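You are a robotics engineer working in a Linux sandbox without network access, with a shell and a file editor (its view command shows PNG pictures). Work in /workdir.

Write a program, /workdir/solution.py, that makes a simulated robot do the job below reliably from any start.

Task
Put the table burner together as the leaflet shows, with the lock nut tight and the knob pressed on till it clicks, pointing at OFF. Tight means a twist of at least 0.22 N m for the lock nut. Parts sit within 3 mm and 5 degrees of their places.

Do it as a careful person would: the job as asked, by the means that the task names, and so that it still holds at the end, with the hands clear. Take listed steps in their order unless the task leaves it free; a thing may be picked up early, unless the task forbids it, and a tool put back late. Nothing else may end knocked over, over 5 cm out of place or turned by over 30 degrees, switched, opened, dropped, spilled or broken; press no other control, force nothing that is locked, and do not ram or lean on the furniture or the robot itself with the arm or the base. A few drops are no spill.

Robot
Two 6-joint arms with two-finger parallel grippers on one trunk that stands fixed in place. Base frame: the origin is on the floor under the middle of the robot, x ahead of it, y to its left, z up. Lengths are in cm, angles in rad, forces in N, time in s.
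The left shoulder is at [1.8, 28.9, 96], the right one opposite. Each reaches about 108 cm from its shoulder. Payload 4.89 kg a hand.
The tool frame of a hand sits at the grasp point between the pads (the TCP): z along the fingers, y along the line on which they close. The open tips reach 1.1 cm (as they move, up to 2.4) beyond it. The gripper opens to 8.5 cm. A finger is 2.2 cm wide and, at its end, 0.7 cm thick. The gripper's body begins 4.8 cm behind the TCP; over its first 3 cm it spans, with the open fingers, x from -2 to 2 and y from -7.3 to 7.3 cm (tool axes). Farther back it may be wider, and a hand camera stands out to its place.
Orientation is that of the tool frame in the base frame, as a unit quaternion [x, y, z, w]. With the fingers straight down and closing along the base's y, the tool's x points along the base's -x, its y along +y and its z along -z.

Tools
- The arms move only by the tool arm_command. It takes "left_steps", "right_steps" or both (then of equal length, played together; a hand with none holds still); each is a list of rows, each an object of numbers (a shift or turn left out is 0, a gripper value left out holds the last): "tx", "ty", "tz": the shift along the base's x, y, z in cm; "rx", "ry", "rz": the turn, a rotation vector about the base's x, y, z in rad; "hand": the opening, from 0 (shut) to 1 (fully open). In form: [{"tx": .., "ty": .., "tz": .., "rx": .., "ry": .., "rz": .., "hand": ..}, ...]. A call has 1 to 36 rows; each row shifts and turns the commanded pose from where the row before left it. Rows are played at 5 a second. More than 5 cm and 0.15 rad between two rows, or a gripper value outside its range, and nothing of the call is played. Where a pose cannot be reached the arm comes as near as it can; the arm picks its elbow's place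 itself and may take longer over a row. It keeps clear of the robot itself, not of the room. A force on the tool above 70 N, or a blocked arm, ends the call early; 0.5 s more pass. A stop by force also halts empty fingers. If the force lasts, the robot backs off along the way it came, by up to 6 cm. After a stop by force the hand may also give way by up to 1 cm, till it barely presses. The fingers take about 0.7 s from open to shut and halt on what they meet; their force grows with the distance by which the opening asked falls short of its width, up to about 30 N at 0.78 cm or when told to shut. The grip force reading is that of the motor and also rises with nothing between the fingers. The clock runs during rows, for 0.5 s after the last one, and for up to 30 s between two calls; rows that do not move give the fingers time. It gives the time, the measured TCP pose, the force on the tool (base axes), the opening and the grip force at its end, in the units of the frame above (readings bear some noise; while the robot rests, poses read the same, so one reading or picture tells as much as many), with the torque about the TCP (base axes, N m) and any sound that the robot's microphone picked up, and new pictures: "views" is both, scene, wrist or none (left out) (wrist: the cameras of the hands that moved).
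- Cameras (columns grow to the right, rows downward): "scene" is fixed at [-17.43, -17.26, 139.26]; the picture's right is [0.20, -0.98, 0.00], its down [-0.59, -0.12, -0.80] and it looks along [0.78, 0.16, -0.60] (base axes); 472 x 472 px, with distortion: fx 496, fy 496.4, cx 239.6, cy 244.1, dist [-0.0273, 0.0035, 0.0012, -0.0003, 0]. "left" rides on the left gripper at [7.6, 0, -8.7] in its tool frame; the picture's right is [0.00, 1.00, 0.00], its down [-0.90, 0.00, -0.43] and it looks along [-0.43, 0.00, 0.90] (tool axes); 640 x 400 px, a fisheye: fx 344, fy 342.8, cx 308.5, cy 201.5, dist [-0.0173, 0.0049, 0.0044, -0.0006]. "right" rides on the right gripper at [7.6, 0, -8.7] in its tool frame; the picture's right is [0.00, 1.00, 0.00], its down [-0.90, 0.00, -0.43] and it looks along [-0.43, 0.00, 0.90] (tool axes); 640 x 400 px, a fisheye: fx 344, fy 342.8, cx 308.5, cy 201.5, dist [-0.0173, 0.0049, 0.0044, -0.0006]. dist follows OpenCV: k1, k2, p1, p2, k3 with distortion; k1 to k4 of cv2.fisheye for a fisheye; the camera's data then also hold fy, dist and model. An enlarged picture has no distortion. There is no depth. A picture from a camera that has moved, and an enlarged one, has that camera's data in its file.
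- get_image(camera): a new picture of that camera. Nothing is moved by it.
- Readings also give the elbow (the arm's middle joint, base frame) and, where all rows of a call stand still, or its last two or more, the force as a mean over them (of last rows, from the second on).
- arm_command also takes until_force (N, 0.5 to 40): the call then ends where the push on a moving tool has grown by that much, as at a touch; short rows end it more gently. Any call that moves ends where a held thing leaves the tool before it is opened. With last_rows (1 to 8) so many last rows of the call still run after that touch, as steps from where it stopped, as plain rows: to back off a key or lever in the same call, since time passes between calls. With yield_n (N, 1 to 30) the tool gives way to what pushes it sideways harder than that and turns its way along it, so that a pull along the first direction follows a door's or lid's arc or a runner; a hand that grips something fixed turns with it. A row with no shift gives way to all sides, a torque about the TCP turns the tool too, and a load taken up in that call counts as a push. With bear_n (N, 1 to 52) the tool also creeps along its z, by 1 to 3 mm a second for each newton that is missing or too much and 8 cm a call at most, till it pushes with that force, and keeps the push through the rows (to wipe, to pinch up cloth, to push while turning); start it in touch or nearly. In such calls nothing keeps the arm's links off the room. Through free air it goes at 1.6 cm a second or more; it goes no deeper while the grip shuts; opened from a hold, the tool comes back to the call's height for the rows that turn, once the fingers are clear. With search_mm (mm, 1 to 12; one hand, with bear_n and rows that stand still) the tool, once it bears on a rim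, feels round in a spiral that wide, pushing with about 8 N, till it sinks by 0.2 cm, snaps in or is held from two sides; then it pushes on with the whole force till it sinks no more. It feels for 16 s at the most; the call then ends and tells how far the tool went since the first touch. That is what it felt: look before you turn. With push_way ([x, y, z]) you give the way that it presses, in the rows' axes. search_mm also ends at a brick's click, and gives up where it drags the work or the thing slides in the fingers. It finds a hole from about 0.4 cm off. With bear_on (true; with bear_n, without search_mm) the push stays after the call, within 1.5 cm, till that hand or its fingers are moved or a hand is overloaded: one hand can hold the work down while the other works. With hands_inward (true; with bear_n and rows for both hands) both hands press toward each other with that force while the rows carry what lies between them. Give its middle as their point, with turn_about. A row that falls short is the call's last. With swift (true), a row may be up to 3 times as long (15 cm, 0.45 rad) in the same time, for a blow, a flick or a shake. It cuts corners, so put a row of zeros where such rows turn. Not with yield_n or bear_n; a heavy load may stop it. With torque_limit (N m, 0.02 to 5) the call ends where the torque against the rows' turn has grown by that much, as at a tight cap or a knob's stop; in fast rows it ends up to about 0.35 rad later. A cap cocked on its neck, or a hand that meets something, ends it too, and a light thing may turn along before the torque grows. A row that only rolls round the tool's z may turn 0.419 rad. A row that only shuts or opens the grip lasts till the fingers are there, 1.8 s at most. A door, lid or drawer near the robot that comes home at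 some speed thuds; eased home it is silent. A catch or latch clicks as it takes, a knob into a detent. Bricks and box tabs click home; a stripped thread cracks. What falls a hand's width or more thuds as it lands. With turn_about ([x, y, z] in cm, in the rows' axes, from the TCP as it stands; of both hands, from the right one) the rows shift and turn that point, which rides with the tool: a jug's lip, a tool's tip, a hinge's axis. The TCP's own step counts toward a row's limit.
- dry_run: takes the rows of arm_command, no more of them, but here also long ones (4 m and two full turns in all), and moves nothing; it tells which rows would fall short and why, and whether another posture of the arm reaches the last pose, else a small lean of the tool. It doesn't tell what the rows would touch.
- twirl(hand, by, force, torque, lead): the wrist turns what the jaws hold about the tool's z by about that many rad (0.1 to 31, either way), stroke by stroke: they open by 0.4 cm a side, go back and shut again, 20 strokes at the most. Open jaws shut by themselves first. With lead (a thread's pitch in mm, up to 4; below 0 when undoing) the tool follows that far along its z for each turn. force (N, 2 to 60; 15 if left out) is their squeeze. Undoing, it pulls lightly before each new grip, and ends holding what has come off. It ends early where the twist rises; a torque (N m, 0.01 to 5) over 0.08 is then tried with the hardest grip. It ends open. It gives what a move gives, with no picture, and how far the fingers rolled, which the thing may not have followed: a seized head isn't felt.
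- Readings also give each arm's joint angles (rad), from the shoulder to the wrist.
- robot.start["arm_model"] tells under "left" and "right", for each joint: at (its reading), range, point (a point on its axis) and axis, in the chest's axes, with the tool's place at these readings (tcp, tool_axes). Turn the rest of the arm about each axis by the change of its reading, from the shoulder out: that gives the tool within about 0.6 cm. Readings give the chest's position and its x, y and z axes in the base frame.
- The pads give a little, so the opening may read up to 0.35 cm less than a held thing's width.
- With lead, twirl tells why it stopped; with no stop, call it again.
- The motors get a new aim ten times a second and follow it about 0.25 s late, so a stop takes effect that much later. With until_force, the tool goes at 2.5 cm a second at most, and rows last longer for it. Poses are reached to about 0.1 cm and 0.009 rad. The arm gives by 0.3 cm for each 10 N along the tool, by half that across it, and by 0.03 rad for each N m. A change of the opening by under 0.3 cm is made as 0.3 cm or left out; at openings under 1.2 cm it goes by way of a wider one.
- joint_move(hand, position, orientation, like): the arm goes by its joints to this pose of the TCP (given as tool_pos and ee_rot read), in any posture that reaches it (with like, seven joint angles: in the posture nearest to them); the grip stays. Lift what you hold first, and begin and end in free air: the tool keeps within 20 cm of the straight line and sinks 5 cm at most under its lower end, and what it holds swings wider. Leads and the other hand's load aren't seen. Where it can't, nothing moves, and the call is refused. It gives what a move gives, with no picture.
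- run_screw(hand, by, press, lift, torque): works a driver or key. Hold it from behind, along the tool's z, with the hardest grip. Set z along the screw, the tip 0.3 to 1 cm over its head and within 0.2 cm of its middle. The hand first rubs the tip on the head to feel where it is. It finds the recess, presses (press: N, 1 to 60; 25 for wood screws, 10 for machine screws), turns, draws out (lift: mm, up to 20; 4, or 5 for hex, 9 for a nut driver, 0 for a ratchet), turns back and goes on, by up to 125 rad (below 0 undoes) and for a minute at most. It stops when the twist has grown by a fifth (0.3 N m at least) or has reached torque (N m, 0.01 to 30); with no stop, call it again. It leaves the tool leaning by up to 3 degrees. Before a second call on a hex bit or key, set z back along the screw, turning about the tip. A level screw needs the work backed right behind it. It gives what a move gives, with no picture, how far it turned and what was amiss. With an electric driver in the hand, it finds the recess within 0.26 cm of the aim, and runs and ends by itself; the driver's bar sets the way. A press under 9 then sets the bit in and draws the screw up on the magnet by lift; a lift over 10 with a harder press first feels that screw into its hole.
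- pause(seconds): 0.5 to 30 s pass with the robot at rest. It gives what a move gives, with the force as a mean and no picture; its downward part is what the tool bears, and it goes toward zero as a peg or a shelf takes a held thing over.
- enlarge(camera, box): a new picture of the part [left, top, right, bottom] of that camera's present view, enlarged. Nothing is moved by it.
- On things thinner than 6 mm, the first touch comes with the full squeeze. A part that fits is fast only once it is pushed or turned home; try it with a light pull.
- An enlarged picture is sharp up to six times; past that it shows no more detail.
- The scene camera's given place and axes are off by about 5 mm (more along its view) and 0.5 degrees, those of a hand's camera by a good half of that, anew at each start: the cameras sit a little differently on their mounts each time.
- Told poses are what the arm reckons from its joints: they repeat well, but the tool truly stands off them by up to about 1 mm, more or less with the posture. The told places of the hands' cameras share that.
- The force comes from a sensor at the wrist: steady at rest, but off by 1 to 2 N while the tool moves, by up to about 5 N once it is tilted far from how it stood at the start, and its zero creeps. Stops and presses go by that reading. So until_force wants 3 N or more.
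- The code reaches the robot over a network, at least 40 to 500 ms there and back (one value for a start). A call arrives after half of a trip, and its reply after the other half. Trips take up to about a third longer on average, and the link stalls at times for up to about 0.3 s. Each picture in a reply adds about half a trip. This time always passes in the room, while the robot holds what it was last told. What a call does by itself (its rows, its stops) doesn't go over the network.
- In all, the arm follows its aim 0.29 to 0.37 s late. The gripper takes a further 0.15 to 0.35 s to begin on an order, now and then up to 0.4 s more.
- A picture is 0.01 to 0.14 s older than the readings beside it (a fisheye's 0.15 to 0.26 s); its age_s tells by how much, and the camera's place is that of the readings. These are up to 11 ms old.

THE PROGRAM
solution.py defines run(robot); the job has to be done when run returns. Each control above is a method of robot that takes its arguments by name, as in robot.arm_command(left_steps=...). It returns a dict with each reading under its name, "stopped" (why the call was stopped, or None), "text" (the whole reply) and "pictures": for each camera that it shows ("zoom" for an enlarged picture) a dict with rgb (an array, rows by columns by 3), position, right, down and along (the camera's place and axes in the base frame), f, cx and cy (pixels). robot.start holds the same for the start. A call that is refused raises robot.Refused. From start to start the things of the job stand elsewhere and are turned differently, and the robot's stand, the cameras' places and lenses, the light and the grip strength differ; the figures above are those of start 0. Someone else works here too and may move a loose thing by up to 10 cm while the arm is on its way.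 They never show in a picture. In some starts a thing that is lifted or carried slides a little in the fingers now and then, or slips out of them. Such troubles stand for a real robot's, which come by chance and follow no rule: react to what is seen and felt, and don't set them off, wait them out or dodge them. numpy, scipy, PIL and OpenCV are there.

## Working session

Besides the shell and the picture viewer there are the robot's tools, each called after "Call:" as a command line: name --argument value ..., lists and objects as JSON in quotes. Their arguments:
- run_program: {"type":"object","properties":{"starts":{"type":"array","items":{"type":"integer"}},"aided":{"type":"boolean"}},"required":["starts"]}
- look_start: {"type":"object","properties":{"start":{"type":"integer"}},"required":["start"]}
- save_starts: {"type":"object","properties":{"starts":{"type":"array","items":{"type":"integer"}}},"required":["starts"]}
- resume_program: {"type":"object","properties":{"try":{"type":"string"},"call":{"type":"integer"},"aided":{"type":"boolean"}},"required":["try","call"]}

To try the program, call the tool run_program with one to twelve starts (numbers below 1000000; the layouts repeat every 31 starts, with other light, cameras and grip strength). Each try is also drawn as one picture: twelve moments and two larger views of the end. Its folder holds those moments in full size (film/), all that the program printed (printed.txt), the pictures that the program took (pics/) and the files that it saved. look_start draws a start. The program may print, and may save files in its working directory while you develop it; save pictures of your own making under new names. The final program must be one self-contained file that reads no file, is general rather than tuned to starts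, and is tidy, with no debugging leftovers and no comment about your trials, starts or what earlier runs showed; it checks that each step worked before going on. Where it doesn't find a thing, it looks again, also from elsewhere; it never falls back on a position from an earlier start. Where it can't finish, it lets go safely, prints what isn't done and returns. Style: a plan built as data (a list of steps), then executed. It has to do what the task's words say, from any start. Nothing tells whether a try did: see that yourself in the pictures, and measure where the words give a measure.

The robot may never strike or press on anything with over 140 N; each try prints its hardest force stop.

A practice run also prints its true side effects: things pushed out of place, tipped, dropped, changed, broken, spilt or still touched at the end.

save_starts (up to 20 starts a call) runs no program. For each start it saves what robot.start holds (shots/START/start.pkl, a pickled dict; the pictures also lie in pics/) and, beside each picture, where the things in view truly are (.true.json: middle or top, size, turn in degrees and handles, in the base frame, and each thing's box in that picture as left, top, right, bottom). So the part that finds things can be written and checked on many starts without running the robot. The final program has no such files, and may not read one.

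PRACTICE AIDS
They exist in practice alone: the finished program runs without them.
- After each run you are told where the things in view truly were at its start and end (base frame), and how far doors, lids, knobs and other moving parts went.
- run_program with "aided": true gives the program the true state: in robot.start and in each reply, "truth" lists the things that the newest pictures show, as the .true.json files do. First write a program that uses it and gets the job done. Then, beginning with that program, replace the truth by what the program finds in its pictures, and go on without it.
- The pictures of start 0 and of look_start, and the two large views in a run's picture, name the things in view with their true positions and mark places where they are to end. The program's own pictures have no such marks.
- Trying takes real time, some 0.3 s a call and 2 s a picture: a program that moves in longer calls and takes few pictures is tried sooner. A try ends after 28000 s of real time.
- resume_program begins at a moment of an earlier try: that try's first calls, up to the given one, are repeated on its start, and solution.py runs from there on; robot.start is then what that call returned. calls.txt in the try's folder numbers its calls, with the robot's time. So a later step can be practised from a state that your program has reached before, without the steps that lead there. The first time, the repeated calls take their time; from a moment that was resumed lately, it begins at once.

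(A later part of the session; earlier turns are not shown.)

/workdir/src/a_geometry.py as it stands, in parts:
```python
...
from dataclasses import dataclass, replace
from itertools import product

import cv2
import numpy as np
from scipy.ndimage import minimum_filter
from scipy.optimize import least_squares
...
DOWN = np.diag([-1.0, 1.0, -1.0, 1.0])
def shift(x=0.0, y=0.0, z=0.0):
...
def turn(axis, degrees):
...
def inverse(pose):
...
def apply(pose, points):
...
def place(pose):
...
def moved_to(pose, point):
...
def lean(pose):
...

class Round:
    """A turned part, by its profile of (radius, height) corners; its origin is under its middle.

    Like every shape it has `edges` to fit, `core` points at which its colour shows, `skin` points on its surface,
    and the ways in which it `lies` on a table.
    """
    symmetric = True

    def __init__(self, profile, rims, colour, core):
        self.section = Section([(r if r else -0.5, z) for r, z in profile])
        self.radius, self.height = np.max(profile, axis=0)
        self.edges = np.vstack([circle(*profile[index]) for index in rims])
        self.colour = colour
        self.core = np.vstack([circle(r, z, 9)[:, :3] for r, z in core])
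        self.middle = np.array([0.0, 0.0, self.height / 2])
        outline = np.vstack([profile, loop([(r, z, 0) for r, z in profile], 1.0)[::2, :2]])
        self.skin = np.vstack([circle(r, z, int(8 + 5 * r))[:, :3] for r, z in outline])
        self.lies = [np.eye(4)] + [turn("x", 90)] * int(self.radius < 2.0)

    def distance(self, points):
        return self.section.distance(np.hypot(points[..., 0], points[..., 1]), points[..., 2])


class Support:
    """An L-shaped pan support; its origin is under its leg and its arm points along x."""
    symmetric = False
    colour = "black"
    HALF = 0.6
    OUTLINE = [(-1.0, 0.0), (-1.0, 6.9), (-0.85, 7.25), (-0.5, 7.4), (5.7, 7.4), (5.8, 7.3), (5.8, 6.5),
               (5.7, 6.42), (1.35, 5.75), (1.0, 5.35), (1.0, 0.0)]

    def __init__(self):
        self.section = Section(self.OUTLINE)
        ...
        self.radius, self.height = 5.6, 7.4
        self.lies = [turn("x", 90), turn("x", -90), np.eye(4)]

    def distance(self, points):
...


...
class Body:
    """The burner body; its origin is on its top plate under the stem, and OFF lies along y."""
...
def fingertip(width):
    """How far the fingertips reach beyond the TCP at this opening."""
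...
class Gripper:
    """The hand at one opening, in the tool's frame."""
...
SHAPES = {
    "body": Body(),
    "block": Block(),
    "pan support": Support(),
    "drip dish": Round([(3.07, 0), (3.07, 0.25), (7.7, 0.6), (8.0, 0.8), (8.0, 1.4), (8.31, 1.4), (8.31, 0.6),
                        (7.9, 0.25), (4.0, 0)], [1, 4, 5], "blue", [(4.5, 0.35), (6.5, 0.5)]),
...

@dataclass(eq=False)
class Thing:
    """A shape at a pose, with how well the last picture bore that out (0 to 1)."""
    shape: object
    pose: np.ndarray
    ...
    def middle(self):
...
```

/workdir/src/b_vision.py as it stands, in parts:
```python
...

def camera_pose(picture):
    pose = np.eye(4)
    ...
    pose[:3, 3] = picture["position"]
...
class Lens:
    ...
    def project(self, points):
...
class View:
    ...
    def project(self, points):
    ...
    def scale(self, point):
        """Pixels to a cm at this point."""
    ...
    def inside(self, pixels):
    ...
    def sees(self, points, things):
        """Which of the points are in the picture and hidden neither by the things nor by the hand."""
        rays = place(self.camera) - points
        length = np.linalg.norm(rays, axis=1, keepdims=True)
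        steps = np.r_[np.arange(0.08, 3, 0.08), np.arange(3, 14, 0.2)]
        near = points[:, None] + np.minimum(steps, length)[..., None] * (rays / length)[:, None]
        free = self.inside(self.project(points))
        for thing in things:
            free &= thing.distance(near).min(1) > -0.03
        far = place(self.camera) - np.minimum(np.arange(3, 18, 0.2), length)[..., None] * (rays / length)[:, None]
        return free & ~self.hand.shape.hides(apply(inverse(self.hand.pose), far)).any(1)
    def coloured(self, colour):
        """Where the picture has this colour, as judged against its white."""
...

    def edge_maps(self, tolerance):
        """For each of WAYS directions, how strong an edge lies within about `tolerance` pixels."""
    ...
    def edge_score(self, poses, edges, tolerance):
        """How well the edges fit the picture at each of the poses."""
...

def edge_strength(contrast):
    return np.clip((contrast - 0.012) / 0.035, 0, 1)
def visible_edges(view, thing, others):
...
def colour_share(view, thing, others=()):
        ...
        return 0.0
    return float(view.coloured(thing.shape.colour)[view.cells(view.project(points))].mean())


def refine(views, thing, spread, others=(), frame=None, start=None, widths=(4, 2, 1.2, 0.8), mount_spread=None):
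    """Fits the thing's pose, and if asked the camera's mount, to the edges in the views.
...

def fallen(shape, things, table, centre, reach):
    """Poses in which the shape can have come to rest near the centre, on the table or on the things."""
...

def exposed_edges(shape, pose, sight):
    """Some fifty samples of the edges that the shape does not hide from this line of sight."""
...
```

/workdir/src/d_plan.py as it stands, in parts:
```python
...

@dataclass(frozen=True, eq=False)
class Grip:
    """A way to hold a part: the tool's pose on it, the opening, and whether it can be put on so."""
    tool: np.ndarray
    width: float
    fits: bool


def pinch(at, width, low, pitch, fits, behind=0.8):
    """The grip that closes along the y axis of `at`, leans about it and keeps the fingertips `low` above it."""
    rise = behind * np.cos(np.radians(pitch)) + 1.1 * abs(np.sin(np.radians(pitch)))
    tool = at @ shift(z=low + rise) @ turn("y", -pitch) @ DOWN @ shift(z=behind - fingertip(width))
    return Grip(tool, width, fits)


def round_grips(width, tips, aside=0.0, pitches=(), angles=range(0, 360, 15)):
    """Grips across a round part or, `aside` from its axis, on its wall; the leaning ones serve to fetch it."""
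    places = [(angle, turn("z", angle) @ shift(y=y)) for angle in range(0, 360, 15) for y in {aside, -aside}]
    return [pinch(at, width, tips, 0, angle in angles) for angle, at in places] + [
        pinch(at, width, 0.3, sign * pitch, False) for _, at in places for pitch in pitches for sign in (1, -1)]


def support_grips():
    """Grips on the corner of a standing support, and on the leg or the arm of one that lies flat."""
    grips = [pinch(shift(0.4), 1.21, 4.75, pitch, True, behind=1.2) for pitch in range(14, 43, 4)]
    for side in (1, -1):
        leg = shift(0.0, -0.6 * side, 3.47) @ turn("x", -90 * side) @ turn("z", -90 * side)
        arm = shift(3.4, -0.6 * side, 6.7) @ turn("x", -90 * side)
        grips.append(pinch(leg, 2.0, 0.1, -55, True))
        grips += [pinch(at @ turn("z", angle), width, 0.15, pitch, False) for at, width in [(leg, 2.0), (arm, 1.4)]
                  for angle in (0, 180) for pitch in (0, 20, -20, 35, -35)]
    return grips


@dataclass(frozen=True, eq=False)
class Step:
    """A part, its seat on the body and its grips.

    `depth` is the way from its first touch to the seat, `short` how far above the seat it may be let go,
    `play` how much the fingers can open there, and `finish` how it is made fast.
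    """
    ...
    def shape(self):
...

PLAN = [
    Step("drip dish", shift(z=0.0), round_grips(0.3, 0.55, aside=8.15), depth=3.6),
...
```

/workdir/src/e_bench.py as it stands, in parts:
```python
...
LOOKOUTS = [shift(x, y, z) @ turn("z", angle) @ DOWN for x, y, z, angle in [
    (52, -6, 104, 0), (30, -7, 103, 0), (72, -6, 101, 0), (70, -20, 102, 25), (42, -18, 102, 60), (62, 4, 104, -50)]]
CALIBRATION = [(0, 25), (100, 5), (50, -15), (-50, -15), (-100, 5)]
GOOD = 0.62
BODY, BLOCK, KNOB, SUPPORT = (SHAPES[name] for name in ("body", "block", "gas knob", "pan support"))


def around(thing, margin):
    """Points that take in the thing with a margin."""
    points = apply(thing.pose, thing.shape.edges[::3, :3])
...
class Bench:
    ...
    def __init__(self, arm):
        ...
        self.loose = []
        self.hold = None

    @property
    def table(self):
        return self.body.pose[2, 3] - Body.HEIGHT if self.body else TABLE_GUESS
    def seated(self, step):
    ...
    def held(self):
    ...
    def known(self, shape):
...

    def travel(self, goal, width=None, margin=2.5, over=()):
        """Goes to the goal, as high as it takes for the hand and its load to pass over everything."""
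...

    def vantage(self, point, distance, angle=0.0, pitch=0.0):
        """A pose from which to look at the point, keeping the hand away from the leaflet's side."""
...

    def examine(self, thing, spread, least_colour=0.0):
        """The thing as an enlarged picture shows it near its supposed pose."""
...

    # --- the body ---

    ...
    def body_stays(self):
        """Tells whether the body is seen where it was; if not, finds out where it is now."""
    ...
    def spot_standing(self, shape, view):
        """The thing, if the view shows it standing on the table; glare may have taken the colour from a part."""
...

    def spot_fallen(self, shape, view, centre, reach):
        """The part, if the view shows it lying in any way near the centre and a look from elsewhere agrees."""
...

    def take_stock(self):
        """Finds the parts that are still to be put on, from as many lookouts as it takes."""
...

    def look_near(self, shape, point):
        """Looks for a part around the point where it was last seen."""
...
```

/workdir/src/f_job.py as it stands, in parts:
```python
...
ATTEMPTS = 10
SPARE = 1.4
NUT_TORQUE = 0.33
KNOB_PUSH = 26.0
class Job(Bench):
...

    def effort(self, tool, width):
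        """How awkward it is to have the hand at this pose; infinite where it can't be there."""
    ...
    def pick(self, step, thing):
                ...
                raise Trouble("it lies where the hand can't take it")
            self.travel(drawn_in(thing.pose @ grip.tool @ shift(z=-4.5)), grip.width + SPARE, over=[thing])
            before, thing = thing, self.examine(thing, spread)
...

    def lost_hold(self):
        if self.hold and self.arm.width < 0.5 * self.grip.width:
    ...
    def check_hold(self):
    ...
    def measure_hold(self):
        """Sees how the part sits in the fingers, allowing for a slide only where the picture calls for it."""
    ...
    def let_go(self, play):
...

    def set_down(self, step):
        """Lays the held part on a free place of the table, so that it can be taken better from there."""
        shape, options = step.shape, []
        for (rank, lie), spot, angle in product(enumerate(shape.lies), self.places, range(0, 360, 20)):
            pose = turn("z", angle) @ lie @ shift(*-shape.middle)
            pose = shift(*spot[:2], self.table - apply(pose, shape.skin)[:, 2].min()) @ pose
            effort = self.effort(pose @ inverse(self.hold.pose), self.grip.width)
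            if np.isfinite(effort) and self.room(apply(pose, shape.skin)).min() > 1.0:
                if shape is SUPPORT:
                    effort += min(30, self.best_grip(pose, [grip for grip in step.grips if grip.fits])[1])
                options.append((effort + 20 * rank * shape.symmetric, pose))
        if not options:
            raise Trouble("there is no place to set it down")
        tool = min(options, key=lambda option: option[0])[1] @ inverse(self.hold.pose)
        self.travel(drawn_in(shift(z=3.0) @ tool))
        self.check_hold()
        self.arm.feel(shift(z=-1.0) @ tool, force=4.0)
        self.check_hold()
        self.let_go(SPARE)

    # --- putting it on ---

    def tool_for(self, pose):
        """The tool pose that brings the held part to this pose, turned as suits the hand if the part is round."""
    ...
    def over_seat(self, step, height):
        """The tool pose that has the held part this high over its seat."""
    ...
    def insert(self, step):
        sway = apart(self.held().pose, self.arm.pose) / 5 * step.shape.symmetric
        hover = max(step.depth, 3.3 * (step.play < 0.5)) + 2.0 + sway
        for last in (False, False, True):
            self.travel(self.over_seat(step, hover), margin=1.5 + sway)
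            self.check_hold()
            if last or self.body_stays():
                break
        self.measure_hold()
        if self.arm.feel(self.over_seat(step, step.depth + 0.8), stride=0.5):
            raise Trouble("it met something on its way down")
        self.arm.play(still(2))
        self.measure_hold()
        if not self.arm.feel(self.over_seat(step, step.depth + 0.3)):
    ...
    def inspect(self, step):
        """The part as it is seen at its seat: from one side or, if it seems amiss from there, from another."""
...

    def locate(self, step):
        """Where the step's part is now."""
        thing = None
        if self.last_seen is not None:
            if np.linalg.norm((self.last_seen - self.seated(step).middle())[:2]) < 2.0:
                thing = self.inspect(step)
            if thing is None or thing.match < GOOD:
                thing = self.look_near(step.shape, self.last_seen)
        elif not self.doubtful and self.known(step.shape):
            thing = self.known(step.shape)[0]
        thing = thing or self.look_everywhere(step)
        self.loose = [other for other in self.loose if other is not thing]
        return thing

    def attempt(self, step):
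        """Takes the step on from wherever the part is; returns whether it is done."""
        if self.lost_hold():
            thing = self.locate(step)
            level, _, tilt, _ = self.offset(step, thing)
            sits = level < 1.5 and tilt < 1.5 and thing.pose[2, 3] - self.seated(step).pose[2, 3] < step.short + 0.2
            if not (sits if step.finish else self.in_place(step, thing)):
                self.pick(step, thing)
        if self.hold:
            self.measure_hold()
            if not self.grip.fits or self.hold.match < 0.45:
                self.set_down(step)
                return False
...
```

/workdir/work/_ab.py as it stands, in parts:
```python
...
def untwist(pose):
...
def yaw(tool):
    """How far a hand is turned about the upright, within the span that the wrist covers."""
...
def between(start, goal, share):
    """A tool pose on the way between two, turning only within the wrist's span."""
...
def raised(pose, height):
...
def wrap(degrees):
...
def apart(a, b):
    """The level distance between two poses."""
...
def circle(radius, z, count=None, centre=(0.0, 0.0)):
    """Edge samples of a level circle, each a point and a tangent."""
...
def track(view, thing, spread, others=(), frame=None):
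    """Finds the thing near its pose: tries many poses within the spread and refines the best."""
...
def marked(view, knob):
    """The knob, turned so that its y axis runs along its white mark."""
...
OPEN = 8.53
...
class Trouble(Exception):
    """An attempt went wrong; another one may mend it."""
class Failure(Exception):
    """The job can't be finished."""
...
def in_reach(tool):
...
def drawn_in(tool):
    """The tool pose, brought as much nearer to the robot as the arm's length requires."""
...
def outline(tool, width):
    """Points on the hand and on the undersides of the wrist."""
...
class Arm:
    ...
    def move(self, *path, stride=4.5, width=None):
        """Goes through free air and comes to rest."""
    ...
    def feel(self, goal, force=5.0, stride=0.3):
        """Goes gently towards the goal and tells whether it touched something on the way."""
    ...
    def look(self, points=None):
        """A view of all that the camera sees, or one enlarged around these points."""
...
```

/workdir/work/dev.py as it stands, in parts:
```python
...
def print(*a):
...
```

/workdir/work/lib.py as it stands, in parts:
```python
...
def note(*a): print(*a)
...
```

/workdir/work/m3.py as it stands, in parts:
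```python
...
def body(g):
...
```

View /workdir/work/a.png

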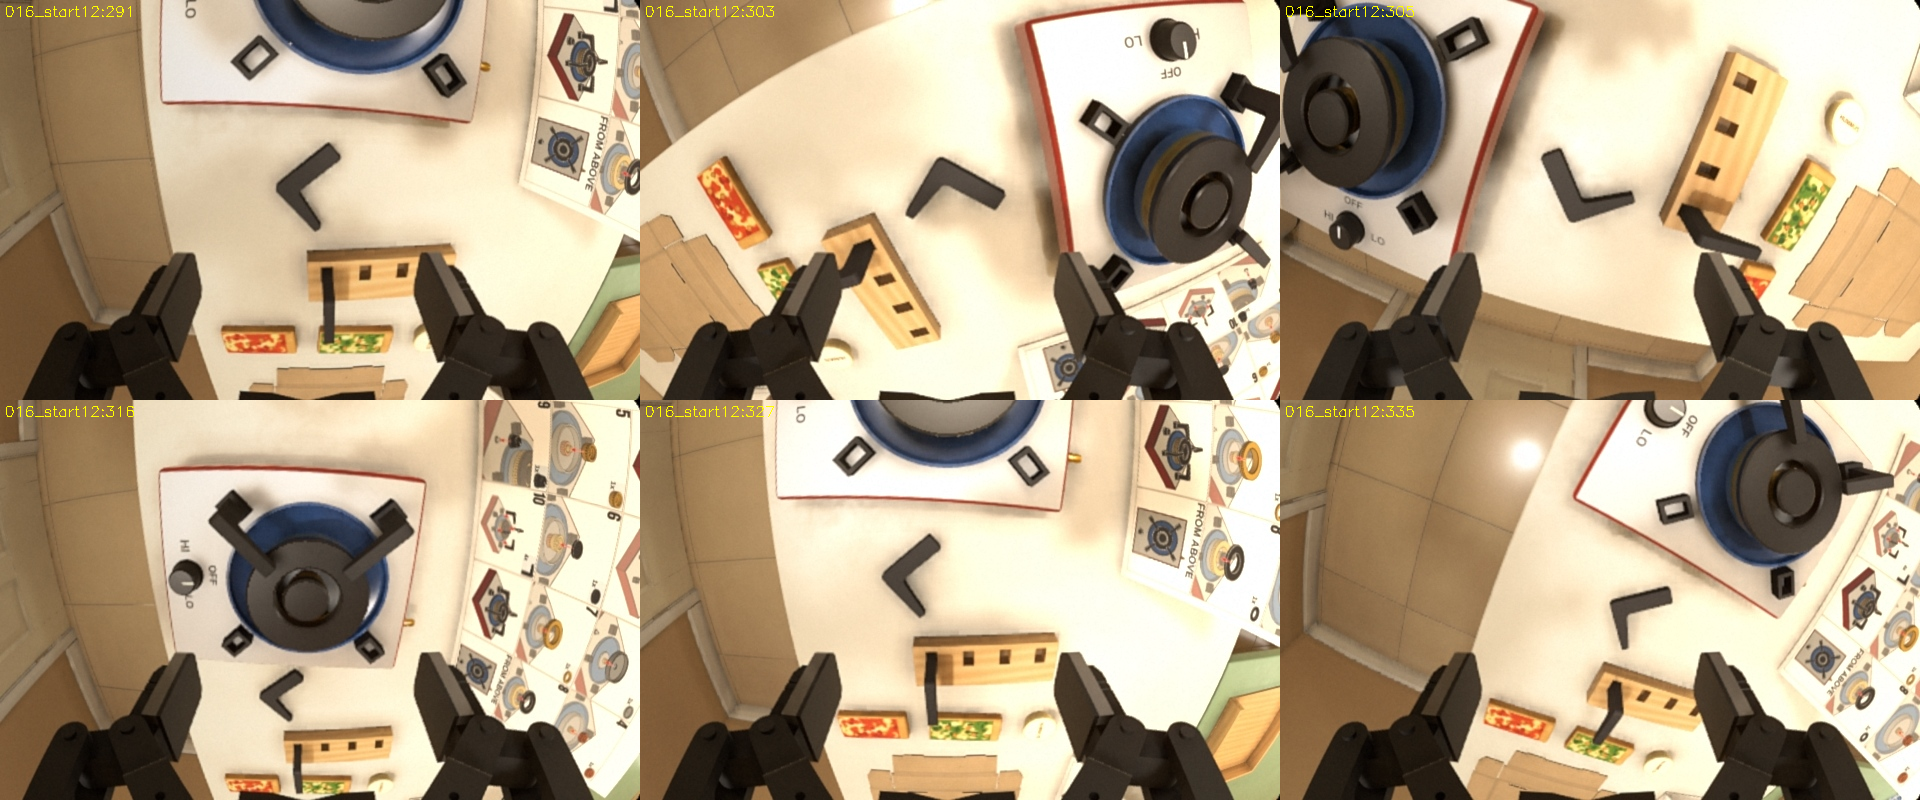

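```bash
cd /workdir && rm -rf src_v3 && cp -r src src_v3 && python3 - <<'E'
def sub(p, a, b, n=1):
    s=open(p).read(); assert s.count(a)>=1, (p,a); s=s.replace(a,b) if n==0 else s.replace(a,b,n); open(p,'w').write(s)
def cut(p, a, b, new):
    s=open(p).read(); i=s.index(a); j=s.index(b,i) if b else len(s); open(p,'w').write(s[:i]+new+s[j:])

# ---------------- geometry
p='src/a_geometry.py'
sub(p,"from scipy.ndimage import minimum_filter","from scipy.ndimage import maximum_filter, minimum_filter")
sub(p,'''class Round:
    """A turned part, by its profile of (radius, height) corners; its origin is under its middle.

    Like every shape it has `edges` to fit, `core` points at which its colour shows, `skin` points on its surface,
    and the ways in which it `lies` on a table.
    """
    symmetric = True
''','''def resting(shape, pose):
    """The shape's pose when it is turned like this and stands on the origin."""
    pose = moved_to(pose, (0, 0, 0)) @ shift(*-shape.middle)
    return shift(z=-apply(pose, shape.skin)[:, 2].min()) @ pose


class Round:
    """A turned part, by its profile of (radius, height) corners; its origin is under its middle.

    Like every part it has `edges` to fit, `core` points at which its colour shows, `skin` points on its surface,
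    an `axis` that is upright when it lies flat, and the `lies` in which it can be put down, each with its drawback.
    """
    symmetric = True
    axis = 2
''')
sub(p,'''        self.lies = [np.eye(4)] + [turn("x", 90)] * int(self.radius < 2.0)
''','''        rolls = (0, 90, -90) if self.radius < 2.5 else (0,)
        self.lies = [(resting(self, turn("y", roll)), 20 * (roll != 0)) for roll in rolls]
''')
sub(p,'''    symmetric = False
    colour = "black"
    HALF = 0.6
''','''    symmetric = False
    axis = 1
    colour = "black"
    HALF = 0.6
''')
sub(p,'''        self.lies = [turn("x", 90), turn("x", -90), np.eye(4)]
''','''        self.lies = [(resting(self, turn("x", roll)), 60 * (roll == 0)) for roll in (90, -90, 0)]
''')
sub(p,'''    def distance(self, points):
        return self.shape.distance(apply(inverse(self.pose), points))
''','''    def skin(self):
        return apply(self.pose, self.shape.skin)

    def distance(self, points):
        return self.shape.distance(apply(inverse(self.pose), points))

    def laid_flat(self, table):
        """The thing as it would lie flat on the table, after the least turn."""
        axis = self.pose[:3, self.shape.axis]
        level = np.eye(4)
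        level[:3, :3] = Rotation.align_vectors([(0, 0, np.copysign(1, axis[2]))], [axis])[0].as_matrix()
        return replace(self, pose=shift(*self.middle()[:2], table) @ resting(self.shape, level @ self.pose))
''')

# ---------------- vision
p='src/b_vision.py'
sub(p,'''    def edge_maps(self, tolerance):''','''    def has_colour(self, colour, points):
        pixels = self.project(points)
        return self.coloured(colour)[self.cells(pixels)] & self.inside(pixels)

    def edge_maps(self, tolerance):''')
sub(p,'''        rays = place(self.camera) - points
        length = np.linalg.norm(rays, axis=1, keepdims=True)
        steps = np.r_[np.arange(0.08, 3, 0.08), np.arange(3, 14, 0.2)]
        near = points[:, None] + np.minimum(steps, length)[..., None] * (rays / length)[:, None]
        free = self.inside(self.project(points))
        for thing in things:
            free &= thing.distance(near).min(1) > -0.03
''','''        rays = place(self.camera) - points
        length = np.linalg.norm(rays, axis=1, keepdims=True)
        steps = np.r_[np.arange(0.08, 3, 0.08), np.arange(3, 14, 0.2)]
        near = points[:, None] + np.minimum(steps, length)[..., None] * (rays / length)[:, None]
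        free = self.inside(self.project(points))
        for thing in things:
            free &= thing.distance(near).min(1) > -0.03
''')
sub(p,'''def edge_strength(contrast):''','''class Change:
    """What differs between two views from the same place."""

    def __init__(self, before, after):
        self.before, self.after = before, after
        image = before.image * np.median(after.image / (before.image + 1e-3), axis=(0, 1))
        self.low, self.high = (spread(image, np.ones((3, 3))) for spread in (cv2.erode, cv2.dilate))

    def at(self, points):
        """Whether the picture has changed in the direction of each point."""
        pixels, cells = self.after.project(points), self.before.cells(self.before.project(points))
        value = self.after.image[self.after.cells(pixels)]
        excess = np.maximum(self.low[cells] - value, value - self.high[cells]).max(-1)
        return (excess > 6 + 0.12 * value.mean(-1)) & self.after.inside(pixels)

    def places(self, ground, radius):
        """The points of the ground around which most has changed within this radius, the clearest first."""
        share = cv2.blur(self.at(ground + (0, 0, 0.5)).astype(np.float32), (int(1.8 * radius / PITCH),) * 2)
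        while share.max() > 0.06:
            point = ground[np.unravel_index(share.argmax(), share.shape)]
            share[np.linalg.norm((ground - point)[..., :2], axis=-1) < 2.5 + radius] = 0
            yield point


def edge_strength(contrast):''')
sub(p,'''def camera_pose(picture):''','''PITCH = 0.4


def camera_pose(picture):''')
sub(p,'''    return float(view.coloured(thing.shape.colour)[view.cells(view.project(points))].mean())
''','''    return float(view.has_colour(thing.shape.colour, points).mean())
''')
cut(p,'def fallen(','def exposed_edges','''def relief(things, table, centre, cells):
    """A grid of points around the centre that lie on top of the table and of the things."""
    steps, rises = np.arange(-cells, cells + 1) * PITCH, np.arange(0, 14, 0.1)
    grid = np.stack(np.meshgrid(centre[0] + steps, centre[1] + steps, table, indexing="ij"), -1)[:, :, 0]
    ground = grid.copy()
    for thing in things:
        near = np.linalg.norm((grid - thing.middle())[..., :2], axis=-1) < 1.7 * thing.shape.radius
        solid = thing.distance(grid[near][:, None] + rises[:, None] * (0, 0, 1)) < 0.02
        ground[near, 2] = np.maximum(ground[near, 2], table + (solid * rises).max(1, initial=0))
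    return ground


def fallen(shape, things, table, centre, reach):
    """Poses in which the shape can have come to rest near the centre, on the table or on the things."""
    cells, border = int(reach / PITCH), int(shape.radius / PITCH) + 3
    ground = relief(things, table, centre, cells + border)
    windows = np.lib.stride_tricks.sliding_window_view(ground[..., 2].astype(np.float32), (2 * cells + 1,) * 2)
    spots = ground[border:-border, border:-border] * (1, 1, 0)
    rolls, nods = (range(0, 360, 10), [0]) if shape.symmetric else (range(0, 360, 15), range(-90, 91, 15))
    tilts = np.array([[turn("y", nod) @ turn("x", roll) @ shift(*-shape.middle) for nod in nods] for roll in rolls])
    for angle in range(0, 180 if shape.symmetric else 360, 12):
        turns = turn("z", angle) @ tilts
        levels = np.empty(turns.shape[:2] + spots.shape[:2], np.float32)
        for index in np.ndindex(turns.shape[:2]):
            skin = apply(turns[index], shape.skin).astype(np.float32)
            row, column = np.round(skin[:, :2] / PITCH).astype(int).T + border
            levels[index] = (windows[row, column] - skin[:, 2, None, None]).max(0)
        stable = levels <= minimum_filter(levels, (3, 3, 1, 1), mode=("wrap", "nearest", "nearest", "nearest")) + 0.1
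        for index in zip(*np.nonzero(stable.any((2, 3)))):
            poses = np.tile(turns[index], (stable[index].sum(), 1, 1))
            poses[:, :3, 3] += spots[stable[index]] + levels[index][stable[index]][:, None] * (0, 0, 1)
            yield poses


def search(view, shape, batches, spread, others=(), count=3, least=0.3, sign=None):
    """The poses that fit the view best, out of batches that each share one orientation.

    `sign` tells at which points there is a sign of the thing, by default its colour;
    poses with less than the `least` share of that are passed over.
    """
    sign = sign or partial(view.has_colour, shape.colour)
    found, scores, tolerance = [], [], None
    for poses in batches:
        poses = poses[sign(apply(poses, shape.core[::4])).mean(1) >= 0.6 * least]
        share = sign(apply(poses, shape.core)).mean(1)
        poses, share = poses[share >= least], share[share >= least]
        if len(poses):
            tolerance = tolerance or view.scale(place(poses[len(poses) // 2])) * spread[0] / 2.5
            edges = exposed_edges(shape, poses[0], view.camera[:3, 2])
            found.append(poses)
            scores.append(view.edge_score(poses, edges, tolerance) * (0.7 + 0.3 * share))
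    if not found:
        return []
    best = np.argsort(-np.concatenate(scores))[:6000]
    poses, scores, things = np.vstack(found)[best], np.concatenate(scores)[best], []
    corners = apply(poses, [(0, 0, -1), (0, 0, 3)] if shape.symmetric else shape.core[[6, 7]])
    if shape is not BODY:
        scores *= view.sees(apply(poses, [shape.middle])[:, 0], ())
    while len(things) < count and scores.max() > 0.15:
        best = scores.argmax()
        scores[np.linalg.norm(corners - corners[best], axis=-1).max(1) < 1.2] = 0
        thing = refine([view], Thing(shape, poses[best]), spread, others, widths=(2 * tolerance, tolerance, 1.0))[0]
        seen = len(visible_edges(view, thing, others)) / len(shape.edges)
        trust = (0.7 + 0.3 * sign(apply(thing.pose, shape.core)).mean()) * min(1.0, seen / 0.4)
        things.append(replace(thing, match=thing.match * trust))
    return sorted(things, key=lambda thing: -thing.match)


''')
sub('src/a_geometry.py',"from itertools import product\n","from functools import partial\nfrom itertools import islice, product\n")
sub('src/a_geometry.py','''

@dataclass(eq=False)
class Thing:''','''BODY, BLOCK, KNOB, SUPPORT = (SHAPES[name] for name in ("body", "block", "gas knob", "pan support"))


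@dataclass(eq=False)
class Thing:''')
sub('src/e_bench.py','''BODY, BLOCK, KNOB, SUPPORT = (SHAPES[name] for name in ("body", "block", "gas knob", "pan support"))
''','')

# ---------------- plan
p='src/d_plan.py'
cut(p,'@dataclass(frozen=True, eq=False)\nclass Grip','@dataclass(frozen=True, eq=False)\nclass Step','''@dataclass(frozen=True, eq=False)
class Grip:
    """A way to hold a part: the tool's pose on it and the part's width there.

    `fits` tells whether the part can be put on so, `cost` how much less this grip is liked than the best,
    and `spare` how much wider the fingers are as they come down.
    """
    tool: np.ndarray
    width: float
    fits: bool = True
    cost: float = 0.0
    spare: float = 1.4

    @property
    def opening(self):
        return self.width + self.spare


def pinch(at, width, pitch, past):
    """The tool pose that closes along the y axis of `at`, leans about it and has the fingertips `past` its origin."""
    return at @ turn("y", -pitch) @ DOWN @ shift(z=past - fingertip(width))


def fetching_grips(shape, at, width, band):
    """Grips of all kinds on a `band` of the part's surface, with which it can be fetched and laid down anew."""
    grips = []
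    for pitch, overlap, aside, spare in product(range(-144, 145, 18), (1.2, 0.8, 0.5), (0, -0.7, 0.7), (1.4, 0.6)):
        tool = pinch(at, width, pitch, overlap - band / 2 * abs(np.cos(np.radians(pitch)))) @ shift(aside)
        hand = apply(tool, Gripper(width + spare).skin)
        drawbacks = [drawback for lie, drawback in shape.lies
                     if lean(lie @ tool @ DOWN) < 56 and apply(lie, hand)[:, 2].min() > 0.05]
        if drawbacks and shape.distance(hand).min() > 0.1:
            cost = 24 + min(drawbacks) - 5 * overlap + 3 * abs(aside) - 4 * spare
            grips.append(Grip(tool, width, False, cost, spare))
    return grips


def round_grips(part, width, tips, band, aside=0.0, angles=range(0, 360, 15)):
    """Grips across a round part or, `aside` from its axis, on its wall, with the fingertips `tips` above its foot.

    `band` is the span of heights at which it has this width.
    """
    grips = []
    for y in sorted({aside, -aside}):
        plain = Grip(pinch(shift(0, y, tips), width, 0, 0), width)
        kinds = [plain, replace(plain, cost=5.0, spare=0.5)]
        kinds += fetching_grips(SHAPES[part], shift(0, y, np.mean(band)), width, np.ptp(band))
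        for angle in range(0, 360, 15):
            about, odd = turn("z", angle), angle not in angles
            grips += [replace(grip, tool=about @ grip.tool, fits=grip.fits and not odd, cost=grip.cost + 10 * odd)
                      for grip in kinds]
    return sorted(grips, key=lambda grip: grip.cost)


def support_grips():
    """Grips on the corner of a standing support, on the leg of one that lies flat, and to fetch it."""
    grips = []
    for pitch in range(-34, 43, 4):
        height = 4.75 + 1.2 * np.cos(np.radians(pitch)) + 1.1 * abs(np.sin(np.radians(pitch)))
        grips.append(Grip(pinch(shift(0.4, 0, height), 1.21, pitch, 1.2), 1.21, cost=5.0 * (pitch < 14)))
    for side in (1, -1):
        face = turn("x", -90 * side)
        leg = face @ turn("z", -90 * side)
        grips.append(Grip(pinch(shift(0, 0.86 * side, 3.47) @ leg, 2.0, -55, 0.8), 2.0))
        for at, width in [(shift(z=3.5) @ leg, 2.0), (shift(z=1.5) @ leg, 2.0), (shift(3.6, 0, 6.75) @ face, 1.4)]:
            for angle in (0, 180):
                grips += fetching_grips(SUPPORT, at @ turn("z", angle), width, 1.2)
    return sorted(grips, key=lambda grip: grip.cost)


''')
cut(p,'PLAN = [',None,'''def round_step(part, seat, hold, **details):
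    return Step(part, seat, round_grips(part, **hold), **details)


PLAN = [
    round_step("drip dish", shift(z=0.0), dict(width=0.3, tips=0.55, band=(0.6, 1.4), aside=8.15), depth=3.6),
    round_step("burner base", shift(z=0.8), dict(width=0.55, tips=0.7, band=(0.5, 2.0), aside=5.13), depth=2.8),
    round_step("lock nut", shift(z=1.3), dict(width=3.17, tips=0.35, band=(0.1, 1.1)),
               depth=2.3, short=1.15, finish="screw"),
    round_step("small flame crown", shift(z=2.5), dict(width=3.81, tips=0.8, band=(0.4, 2.0)), depth=1.1),
    round_step("small enamel disc", shift(z=3.88), dict(width=4.2, tips=0.6, band=(0.6, 1.3)), depth=0.62),
    round_step("large flame crown", shift(z=2.1), dict(width=2.11, tips=1.1, band=(0.7, 2.1), aside=4.5),
               depth=0.7, play=0.2),
    round_step("enamel ring", shift(z=3.6), dict(width=2.88, tips=0.8, band=(0.6, 1.3), aside=4.25),
               depth=0.6, short=0.5, play=0.2),
    round_step("gas knob", Body.SPINDLE @ shift(z=0.22),
               dict(width=3.23, tips=0.9, band=(0.6, 2.1), angles=(0, 90, 270)), depth=1.2, short=0.6, finish="click"),
] + [Step("pan support", socket @ shift(0.06), support_grips(), depth=1.8, short=0.6) for socket in Body.SOCKETS]


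''')
E
cd work && python3 - <<'E'
import time; t0=time.time()
from lib import *
print(time.time()-t0)
for s in PLAN[:9]:
    print(s.part,len(s.grips),sum(g.fits for g in s.grips),np.unique([round(g.cost) for g in s.grips]))
old=open('/workdir/src_v3/d_plan.py').read(); ns=dict(globals()); exec(old,ns)
for a,b in zip(PLAN[:9],ns['PLAN']):
    A=[g for g in a.grips if g.fits and g.cost==0]; B=[g for g in b.grips if g.fits]
    print(a.part,len(A),len(B),max(min(np.abs(x.tool-y.tool).max() for x in A) for y in B))
import scipy; print(scipy.__version__, np.__version__)
E
```

```text
4.415011167526245
drip dish 480 96 [ 0  5 16 18 19 21]
burner base 2304 96 [ 0  5 12 14 15 16 18 19 20 21]
lock nut 5784 48 [ 0  5 12 14 15 16 18 19 20 21 32 34 36 38 39 40 41]
small flame crown 6912 48 [ 0  5 12 14 15 16 18 19 20 21 32 34 36 38 39 40 41]
small enamel disc 6480 48 [ 0  5 12 14 15 16 18 19 20 21 32 34 36 38 39 40 41]
large flame crown 3456 96 [ 0  5 12 14 15 16 18 19 20 21]
enamel ring 2400 96 [ 0  5 12 14 15 16 18 19 20 21]
gas knob 6888 6 [ 0  5 10 12 14 15 16 18 19 20 21 22 24 26 28 29 30 31 32 34 36 38 39 40 41 42 44 46 48 49 50 51]
pan support 1142 22 [ 0  5 12 14 15 16 18 19 20 21 72 74 76 78 79 80 81]
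drip dish 48 48 4.440892098500626e-16
burner base 48 48 4.440892098500626e-16
lock nut 24 24 4.440892098500626e-16
small flame crown 24 24 4.440892098500626e-16
small enamel disc 24 24 4.440892098500626e-16
large flame crown 48 48 0.0
enamel ring 48 48 4.440892098500626e-16
gas knob 3 3 0.0
pan support 10 10 7.160220127166994e-05
1.16.1 2.3.5
```

```bash
cd /workdir && cat > work/ed.py <<'E'
def sub(p, a, b, n=1):
    p='/workdir/'+p; s=open(p).read(); assert s.count(a)>=1, (p,a); s=s.replace(a,b) if n==0 else s.replace(a,b,n); open(p,'w').write(s)
def cut(p, a, b, new):
    p='/workdir/'+p; s=open(p).read(); i=s.index(a); j=s.index(b,i) if b else len(s); open(p,'w').write(s[:i]+new+s[j:])
E
cd work && python3 - <<'E'
from ed import *
p='src/d_plan.py'
sub(p,'''            about, odd = turn("z", angle), angle not in angles
            grips += [replace(grip, tool=about @ grip.tool, fits=grip.fits and not odd, cost=grip.cost + 10 * odd)
                      for grip in kinds]
''','''            about = turn("z", angle)
            for grip in kinds:
                if grip.fits and angle not in angles:
                    grip = replace(grip, fits=False, cost=grip.cost + 10)
                grips.append(replace(grip, tool=about @ grip.tool))
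''')
sub(p,'''PLAN = [''','''SUPPORT_GRIPS = support_grips()
PLAN = [''')
sub(p,'''socket @ shift(0.06), support_grips(),''','''socket @ shift(0.06), SUPPORT_GRIPS,''')

p='src/e_bench.py'
sub(p,'''CALIBRATION =''','''OVERVIEW = shift(54, -6, 112) @ DOWN
CALIBRATION =''')
sub(p,'''        self.hold = None

''','''        self.hold = None
        self.earlier = None

''')
cut(p,'    def travel(','    def vantage','''    def clear(self, tool, width, margin, over=()):
        """The tool pose, raised just as far as it takes for the hand and its load to be clear of everything."""
        lowest = self.table + (2.5 if self.hold else 5.0)
        for _ in range(40):
            points = outline(tool, width)
            if self.hold:
                points = np.vstack([points, apply(tool, self.hold.skin())])
            missing = max(margin - self.room(points, over).min(), lowest - points[:, 2].min())
            if missing < 0:
                break
            tool = drawn_in(shift(z=max(missing, 0.3)) @ tool)
        return tool

    def travel(self, goal, width=None, margin=2.5, over=()):
        """Goes to the goal, at each point of the way only as high as it takes to pass over everything."""
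        start, stride = self.arm.pose, 2.5 if self.hold else 4.5
        count = int(max(apart(start, goal) / stride, abs(yaw(goal) - yaw(start)) / 7.5)) + 2
        way = [drawn_in(between(start, goal, share)) for share in np.linspace(0, 1, count)]
        opening = max(self.arm.width, width or 0.0)
        rises = maximum_filter([self.clear(pose, opening, margin, over)[2, 3] - pose[2, 3] for pose in way], 3)
        heights = rises + [pose[2, 3] for pose in way]
        heights = np.minimum(np.maximum.accumulate(heights), np.maximum.accumulate(heights[::-1])[::-1])
        path = [drawn_in(raised(pose, height)) for pose, height in zip(way, heights)]
        self.arm.move(*path, goal, stride=stride * 1.08, width=None if self.hold else width)

''')
cut(p,'    def examine(','    # --- the body','''    def examine(self, thing, spread, frame=None):
        """The thing as an enlarged picture shows it near its supposed pose."""
        view = self.arm.look(around(thing, 1.0 + spread[0]))
        seen = track(view, thing, spread, self.things(), frame)
        return marked(view, seen) if thing.shape is KNOB and lean(seen.pose) < 40 else seen

''')
cut(p,'    def spot_fallen(','    def take_stock','''    def spot_fallen(self, shape, centre, change):
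        """The part, if it lies in any way near the centre, where the picture has changed, and two views agree."""
        reach, spread = 3.0 + shape.radius / 2, (0.6, 0.6, 0.6, 8, 8, 0 if shape.symmetric else 8)
        region = centre + circle(min(reach + shape.radius, 10.5), 1.0)[:, :3]
        views = []
        for angle in (-25, 55):
            self.travel(self.vantage(centre, 28, angle), OPEN)
            views.append(self.arm.look(region))
        for view in views:
            poses = fallen(shape, self.things(), self.table, centre, reach)
            guesses = search(view, shape, poses, spread, self.things(), 12, 0.4, change.at)
            sightings = [refine(views, guess, spread, self.things(), widths=(12, 7, 4, 2, 1))[0] for guess in guesses]
            note("fallen", [(s.middle().round(1).tolist(), round(lean(s.pose)), round(s.match, 2)) for s in sightings])
            sightings = [seen for seen in sightings if seen.match > GOOD - 0.1 and self.may_lie(seen)]
            if sightings:
                return max(sightings, key=lambda seen: seen.match)
        return None

    def may_lie(self, thing):
        """Whether the thing is neither sunk into something nor afloat."""
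        points = thing.skin()
        return abs(min(self.room(points).min(), points[:, 2].min() - self.table)) < 0.6

''')
cut(p,'    def look_near(',None,'''    def overview(self):
        self.travel(OVERVIEW, OPEN)
        return self.arm.look()

    def look_near(self, step, point):
        """Looks for a round part that stands on the table, either way up, around the point where it was last."""
        if point is None:
            return None
        self.travel(self.vantage(np.r_[point[:2], self.table + 3], 33), OPEN)
        seen = self.spot_standing(step.shape, self.arm.look())
        if seen:
            over = Thing(seen.shape, seen.pose @ shift(z=seen.shape.height) @ turn("x", 180))
            over = self.examine(over, (0.3, 0.3, 0.1, 0, 0, 0))
            note("flip", seen.match, over.match)
            return over if over.match > seen.match + 0.04 else seen
        return None

    def look_for_changes(self, step, _point):
        """Looks for the part wherever the overview differs from the one taken before the step."""
        change = Change(self.earlier, self.overview())
        ground = relief(self.things(), self.table, place(self.body.pose), 110)
        for centre in islice(change.places(ground, step.shape.radius), 4):
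            note("change at", centre)
            seen = self.spot_fallen(step.shape, centre, change)
            if seen:
                return seen
        return None

    def look_everywhere(self, step, _point):
        """Takes stock anew, and gives the step's part if none of its kind is missing."""
        self.travel(LOOKOUTS[0], OPEN)
        self.body_stays()
        self.take_stock()
        wanted = sum(other.shape is step.shape and other not in self.done for other in PLAN)
        return self.known(step.shape)[0] if len(self.known(step.shape)) >= wanted else None


''')

p='src/f_job.py'
sub(p,"SPARE = 1.4\n","")
cut(p,'    def effort(','    def lost_hold','''    def effort(self, tool, opening):
        """How awkward it is to have the hand at this pose; infinite where it can't be there."""
        tilt, beyond_the_edge = lean(tool @ DOWN), tool[1, 2] > 0.6
        if tilt > (58 if beyond_the_edge else 43) or not -140 < yaw(tool) < 170 or not in_reach(shift(z=3) @ tool):
            return np.inf
        points = outline(tool, opening)
        if points[:, 2].min() < self.table:
            return np.inf
        room = self.room(np.vstack([points - back * tool[:3, 2] for back in (0, 1.5, 4)])).min()
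        if room < 0.08:
            return np.inf
        astray = abs(tool[1, 3] - self.body.pose[1, 3])
        tried = sum(abs(wrap(yaw(tool) - angle)) < 25 for angle in self.shunned)
        return tilt / 10 + abs(yaw(tool)) / 60 + 8 * max(0.0, 0.7 - room) + astray / 10 + 3 * tried

    def best_grip(self, pose, grips):
        """The grip that takes the least effort on a part at this pose, out of grips sorted by their cost."""
        best, least = None, np.inf
        for grip in grips:
            if grip.cost >= least:
                break
            effort = grip.cost + self.effort(pose @ grip.tool, grip.opening)
            if effort < least:
                best, least = grip, effort
        return best, least

    def close_in(self, tool):
        """Brings the open fingers down around a part."""
        self.arm.move(tool @ shift(z=-2.0))
        if self.arm.feel(tool, stride=0.5) and np.linalg.norm(place(tool) - place(self.arm.pose)) > 0.3:
            self.shunned.append(yaw(tool))
            raise Trouble("the fingers met something on their way down")

    def pick(self, step, thing):
        flat, spin = thing.laid_flat(self.table), 0 if step.shape.symmetric else 3
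        if np.abs(flat.skin() - thing.skin()).max() < 0.6:
            thing, spread = flat, (0.6, 0.6, 0.03, 0, 0, spin)
        else:
            spread = (0.4, 0.4, 0.2, 2, 2, spin)
        for _ in range(3):
            grip, effort = self.best_grip(thing.pose, step.grips)
            note("grip", effort, grip and (grip.fits, grip.cost, grip.spare, lean(thing.pose @ grip.tool @ DOWN)))
            if not grip:
                raise Trouble("it lies where the hand can't take it")
            self.travel(drawn_in(thing.pose @ grip.tool @ shift(z=-4.5)), grip.opening, over=[thing])
            before, thing = thing, self.examine(thing, spread, shift(*thing.middle()))
            if thing.match < GOOD - 0.1:
                raise Trouble("it is not where it was")
            if np.abs(untwist(inverse(before.pose) @ thing.pose) / (1, 1, 1, 15, 15, 15)).max() < 1:
                break
        self.close_in(thing.pose @ grip.tool)
        self.arm.grip(0.0)
        if not max(0.5 * grip.width, grip.width - 0.45) < self.arm.width < grip.width + 0.5:
            self.arm.grip(grip.opening)
            self.shunned.append(yaw(self.arm.pose))
            raise Trouble("the fingers did not close on it as they should")
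        self.grip, self.hold = grip, replace(thing, pose=inverse(self.arm.pose) @ thing.pose)
        self.shunned = []
        self.lift()

    def lift(self):
        """Lifts the part a little, and puts it back if it has slid towards the fingertips."""
        start, tip = self.arm.pose, (0, 0, fingertip(self.grip.width))
        nip = apply(inverse(self.hold.pose), tip)
        self.arm.move(shift(z=3.0) @ start, stride=0.6)
        self.measure_hold()
        slide = (apply(self.hold.pose, nip) - tip)[2]
        note("slide", slide, self.hold.match)
        if self.grip.fits and (slide > 0.5 or self.hold.match < 0.45):
            self.arm.feel(start, force=4.0)
            self.let_go(self.grip.spare)
            raise Trouble("it does not sit well in the fingers")

''')
cut(p,'    def set_down(','    # --- putting it on','''    def set_down(self, step):
        """Lays the held part on a free place of the table, so that it can be taken better from there."""
        shape, tool, options = step.shape, inverse(self.hold.pose), []
        fitting = [grip for grip in step.grips if grip.fits]
        spin = turn("z", -yaw(tool) * shape.symmetric)
        for (lie, drawback), spot, angle in product(shape.lies, self.places, range(0, 360, 20)):
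            thing = Thing(shape, shift(*spot[:2], self.table) @ turn("z", angle) @ lie @ spin)
            effort = self.effort(thing.pose @ tool, self.grip.opening)
            if np.isfinite(effort) and self.room(thing.skin()).min() > 1.0:
                later = 0 if shape.symmetric else min(30, self.best_grip(thing.pose, fitting)[1])
                options.append((effort + drawback + later, thing))
        if not options:
            raise Trouble("there is no place to set it down")
        thing = min(options, key=lambda option: option[0])[1]
        note("set down", thing.middle(), lean(thing.pose), lean(thing.pose @ tool @ DOWN), yaw(thing.pose @ tool))
        self.travel(drawn_in(shift(z=3.0) @ thing.pose @ tool), margin=1.5)
        self.check_hold()
        self.arm.feel(shift(z=-1.0) @ thing.pose @ tool, force=4.0)
        self.check_hold()
        self.let_go(self.grip.spare)
        self.loose.insert(0, thing)

''')
sub(p,'''        sway = apart(self.held().pose, self.arm.pose) / 5 * step.shape.symmetric
        hover = max(step.depth, 3.3 * (step.play < 0.5)) + 2.0 + sway
        for last in (False, False, True):
            self.travel(self.over_seat(step, hover), margin=1.5 + sway)
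''','''        margin = 1.0 + apart(self.held().pose, self.arm.pose) / 5 * step.shape.symmetric
        for last in (False, False, True):
            self.travel(self.clear(self.over_seat(step, step.depth + margin), self.arm.width, margin), margin=margin)
''')
sub(p,"grip.width + SPARE","grip.opening",0)
cut(p,'    def locate(','    def attempt','''    def locate(self, step):
        """Where the step's part is now."""
        thing = None
        if not self.doubtful and self.known(step.shape):
            thing = self.known(step.shape)[0]
        elif self.last_seen is not None and np.linalg.norm((self.last_seen - self.seated(step).middle())[:2]) < 2.0:
            thing = self.inspect(step)
            thing = thing if thing.match > GOOD else None
        if step.shape.symmetric:
            ways = self.look_near, self.look_for_changes, self.look_everywhere
        else:
            ways = self.look_everywhere, self.look_for_changes
        for way in ways:
            thing = thing or way(step, self.last_seen)
        if not thing:
            raise Failure(f"the {step.part} is not to be seen")
        self.loose = [other for other in self.loose if other is not thing]
        self.last_seen, self.doubtful = thing.middle(), False
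        return thing

''')
sub(p,'''        if self.hold:
            self.measure_hold()
            if not self.grip.fits or self.hold.match < 0.45:
''','''        else:
            self.measure_hold()
        if self.hold:
            if not self.grip.fits or self.hold.match < 0.45:
''')
sub(p,'''False, False
        for _ in range(ATTEMPTS):
            try:
''','''False, False
        self.earlier = None
        for _ in range(ATTEMPTS):
            try:
                self.earlier = self.earlier or self.overview()
''')
E
cat /workdir/src/f_job.py | sed -n '/def attempt/,$p'
```

```text
    def attempt(self, step):
        """Takes the step on from wherever the part is; returns whether it is done."""
        if self.lost_hold():
            thing = self.locate(step)
            level, _, tilt, _ = self.offset(step, thing)
            sits = level < 1.5 and tilt < 1.5 and thing.pose[2, 3] - self.seated(step).pose[2, 3] < step.short + 0.2
            if not (sits if step.finish else self.in_place(step, thing)):
                self.pick(step, thing)
        else:
            self.measure_hold()
        if self.hold:
            if not self.grip.fits or self.hold.match < 0.45:
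                self.set_down(step)
                return False
            thing = self.insert(step)
        if step.finish:
            getattr(self, step.finish)(step, thing)
        if not self.in_place(step, self.inspect(step)):
            raise Trouble("it is not seen in its place")
        return True

    def carry_out(self, step):
        self.last_seen, self.shunned, self.doubtful, self.arm.clicked = None, [], False, False
        self.earlier = None
        for _ in range(ATTEMPTS):
            try:
                self.earlier = self.earlier or self.overview()
                if self.attempt(step):
                    self.done.append(step)
                    return
            except self.troubles as trouble:
                print(f"The {step.part}: {trouble}")
                self.doubtful = True
                self.back_off()
        raise Failure(f"the {step.part} could not be put on")

    def back_off(self):
        way = self.arm.pose @ shift(z=-3) if self.lost_hold() else shift(z=3) @ self.arm.pose
        self.arm.play(rows_along(self.arm.pose, [drawn_in(way)], 1.0) + still(1))

    def wind_up(self):
        """Puts down what the hand may still hold and takes the hand away from the work."""
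        for _ in range(3):
            try:
                if not self.lost_hold():
                    self.set_down(PLAN[len(self.done)])
                self.travel(LOOKOUTS[0], OPEN)
                return
            except self.troubles as trouble:
                print(f"Clearing the hand: {trouble}")
                self.back_off()


def run(robot):
    job = Job(robot)
    try:
        job.prepare()
        for step in PLAN[len(job.done):]:
            job.carry_out(step)
    except Failure as failure:
        print(f"Stopped, as {failure}. Not done: {', '.join(step.part for step in PLAN if step not in job.done)}.")
    job.wind_up()
```

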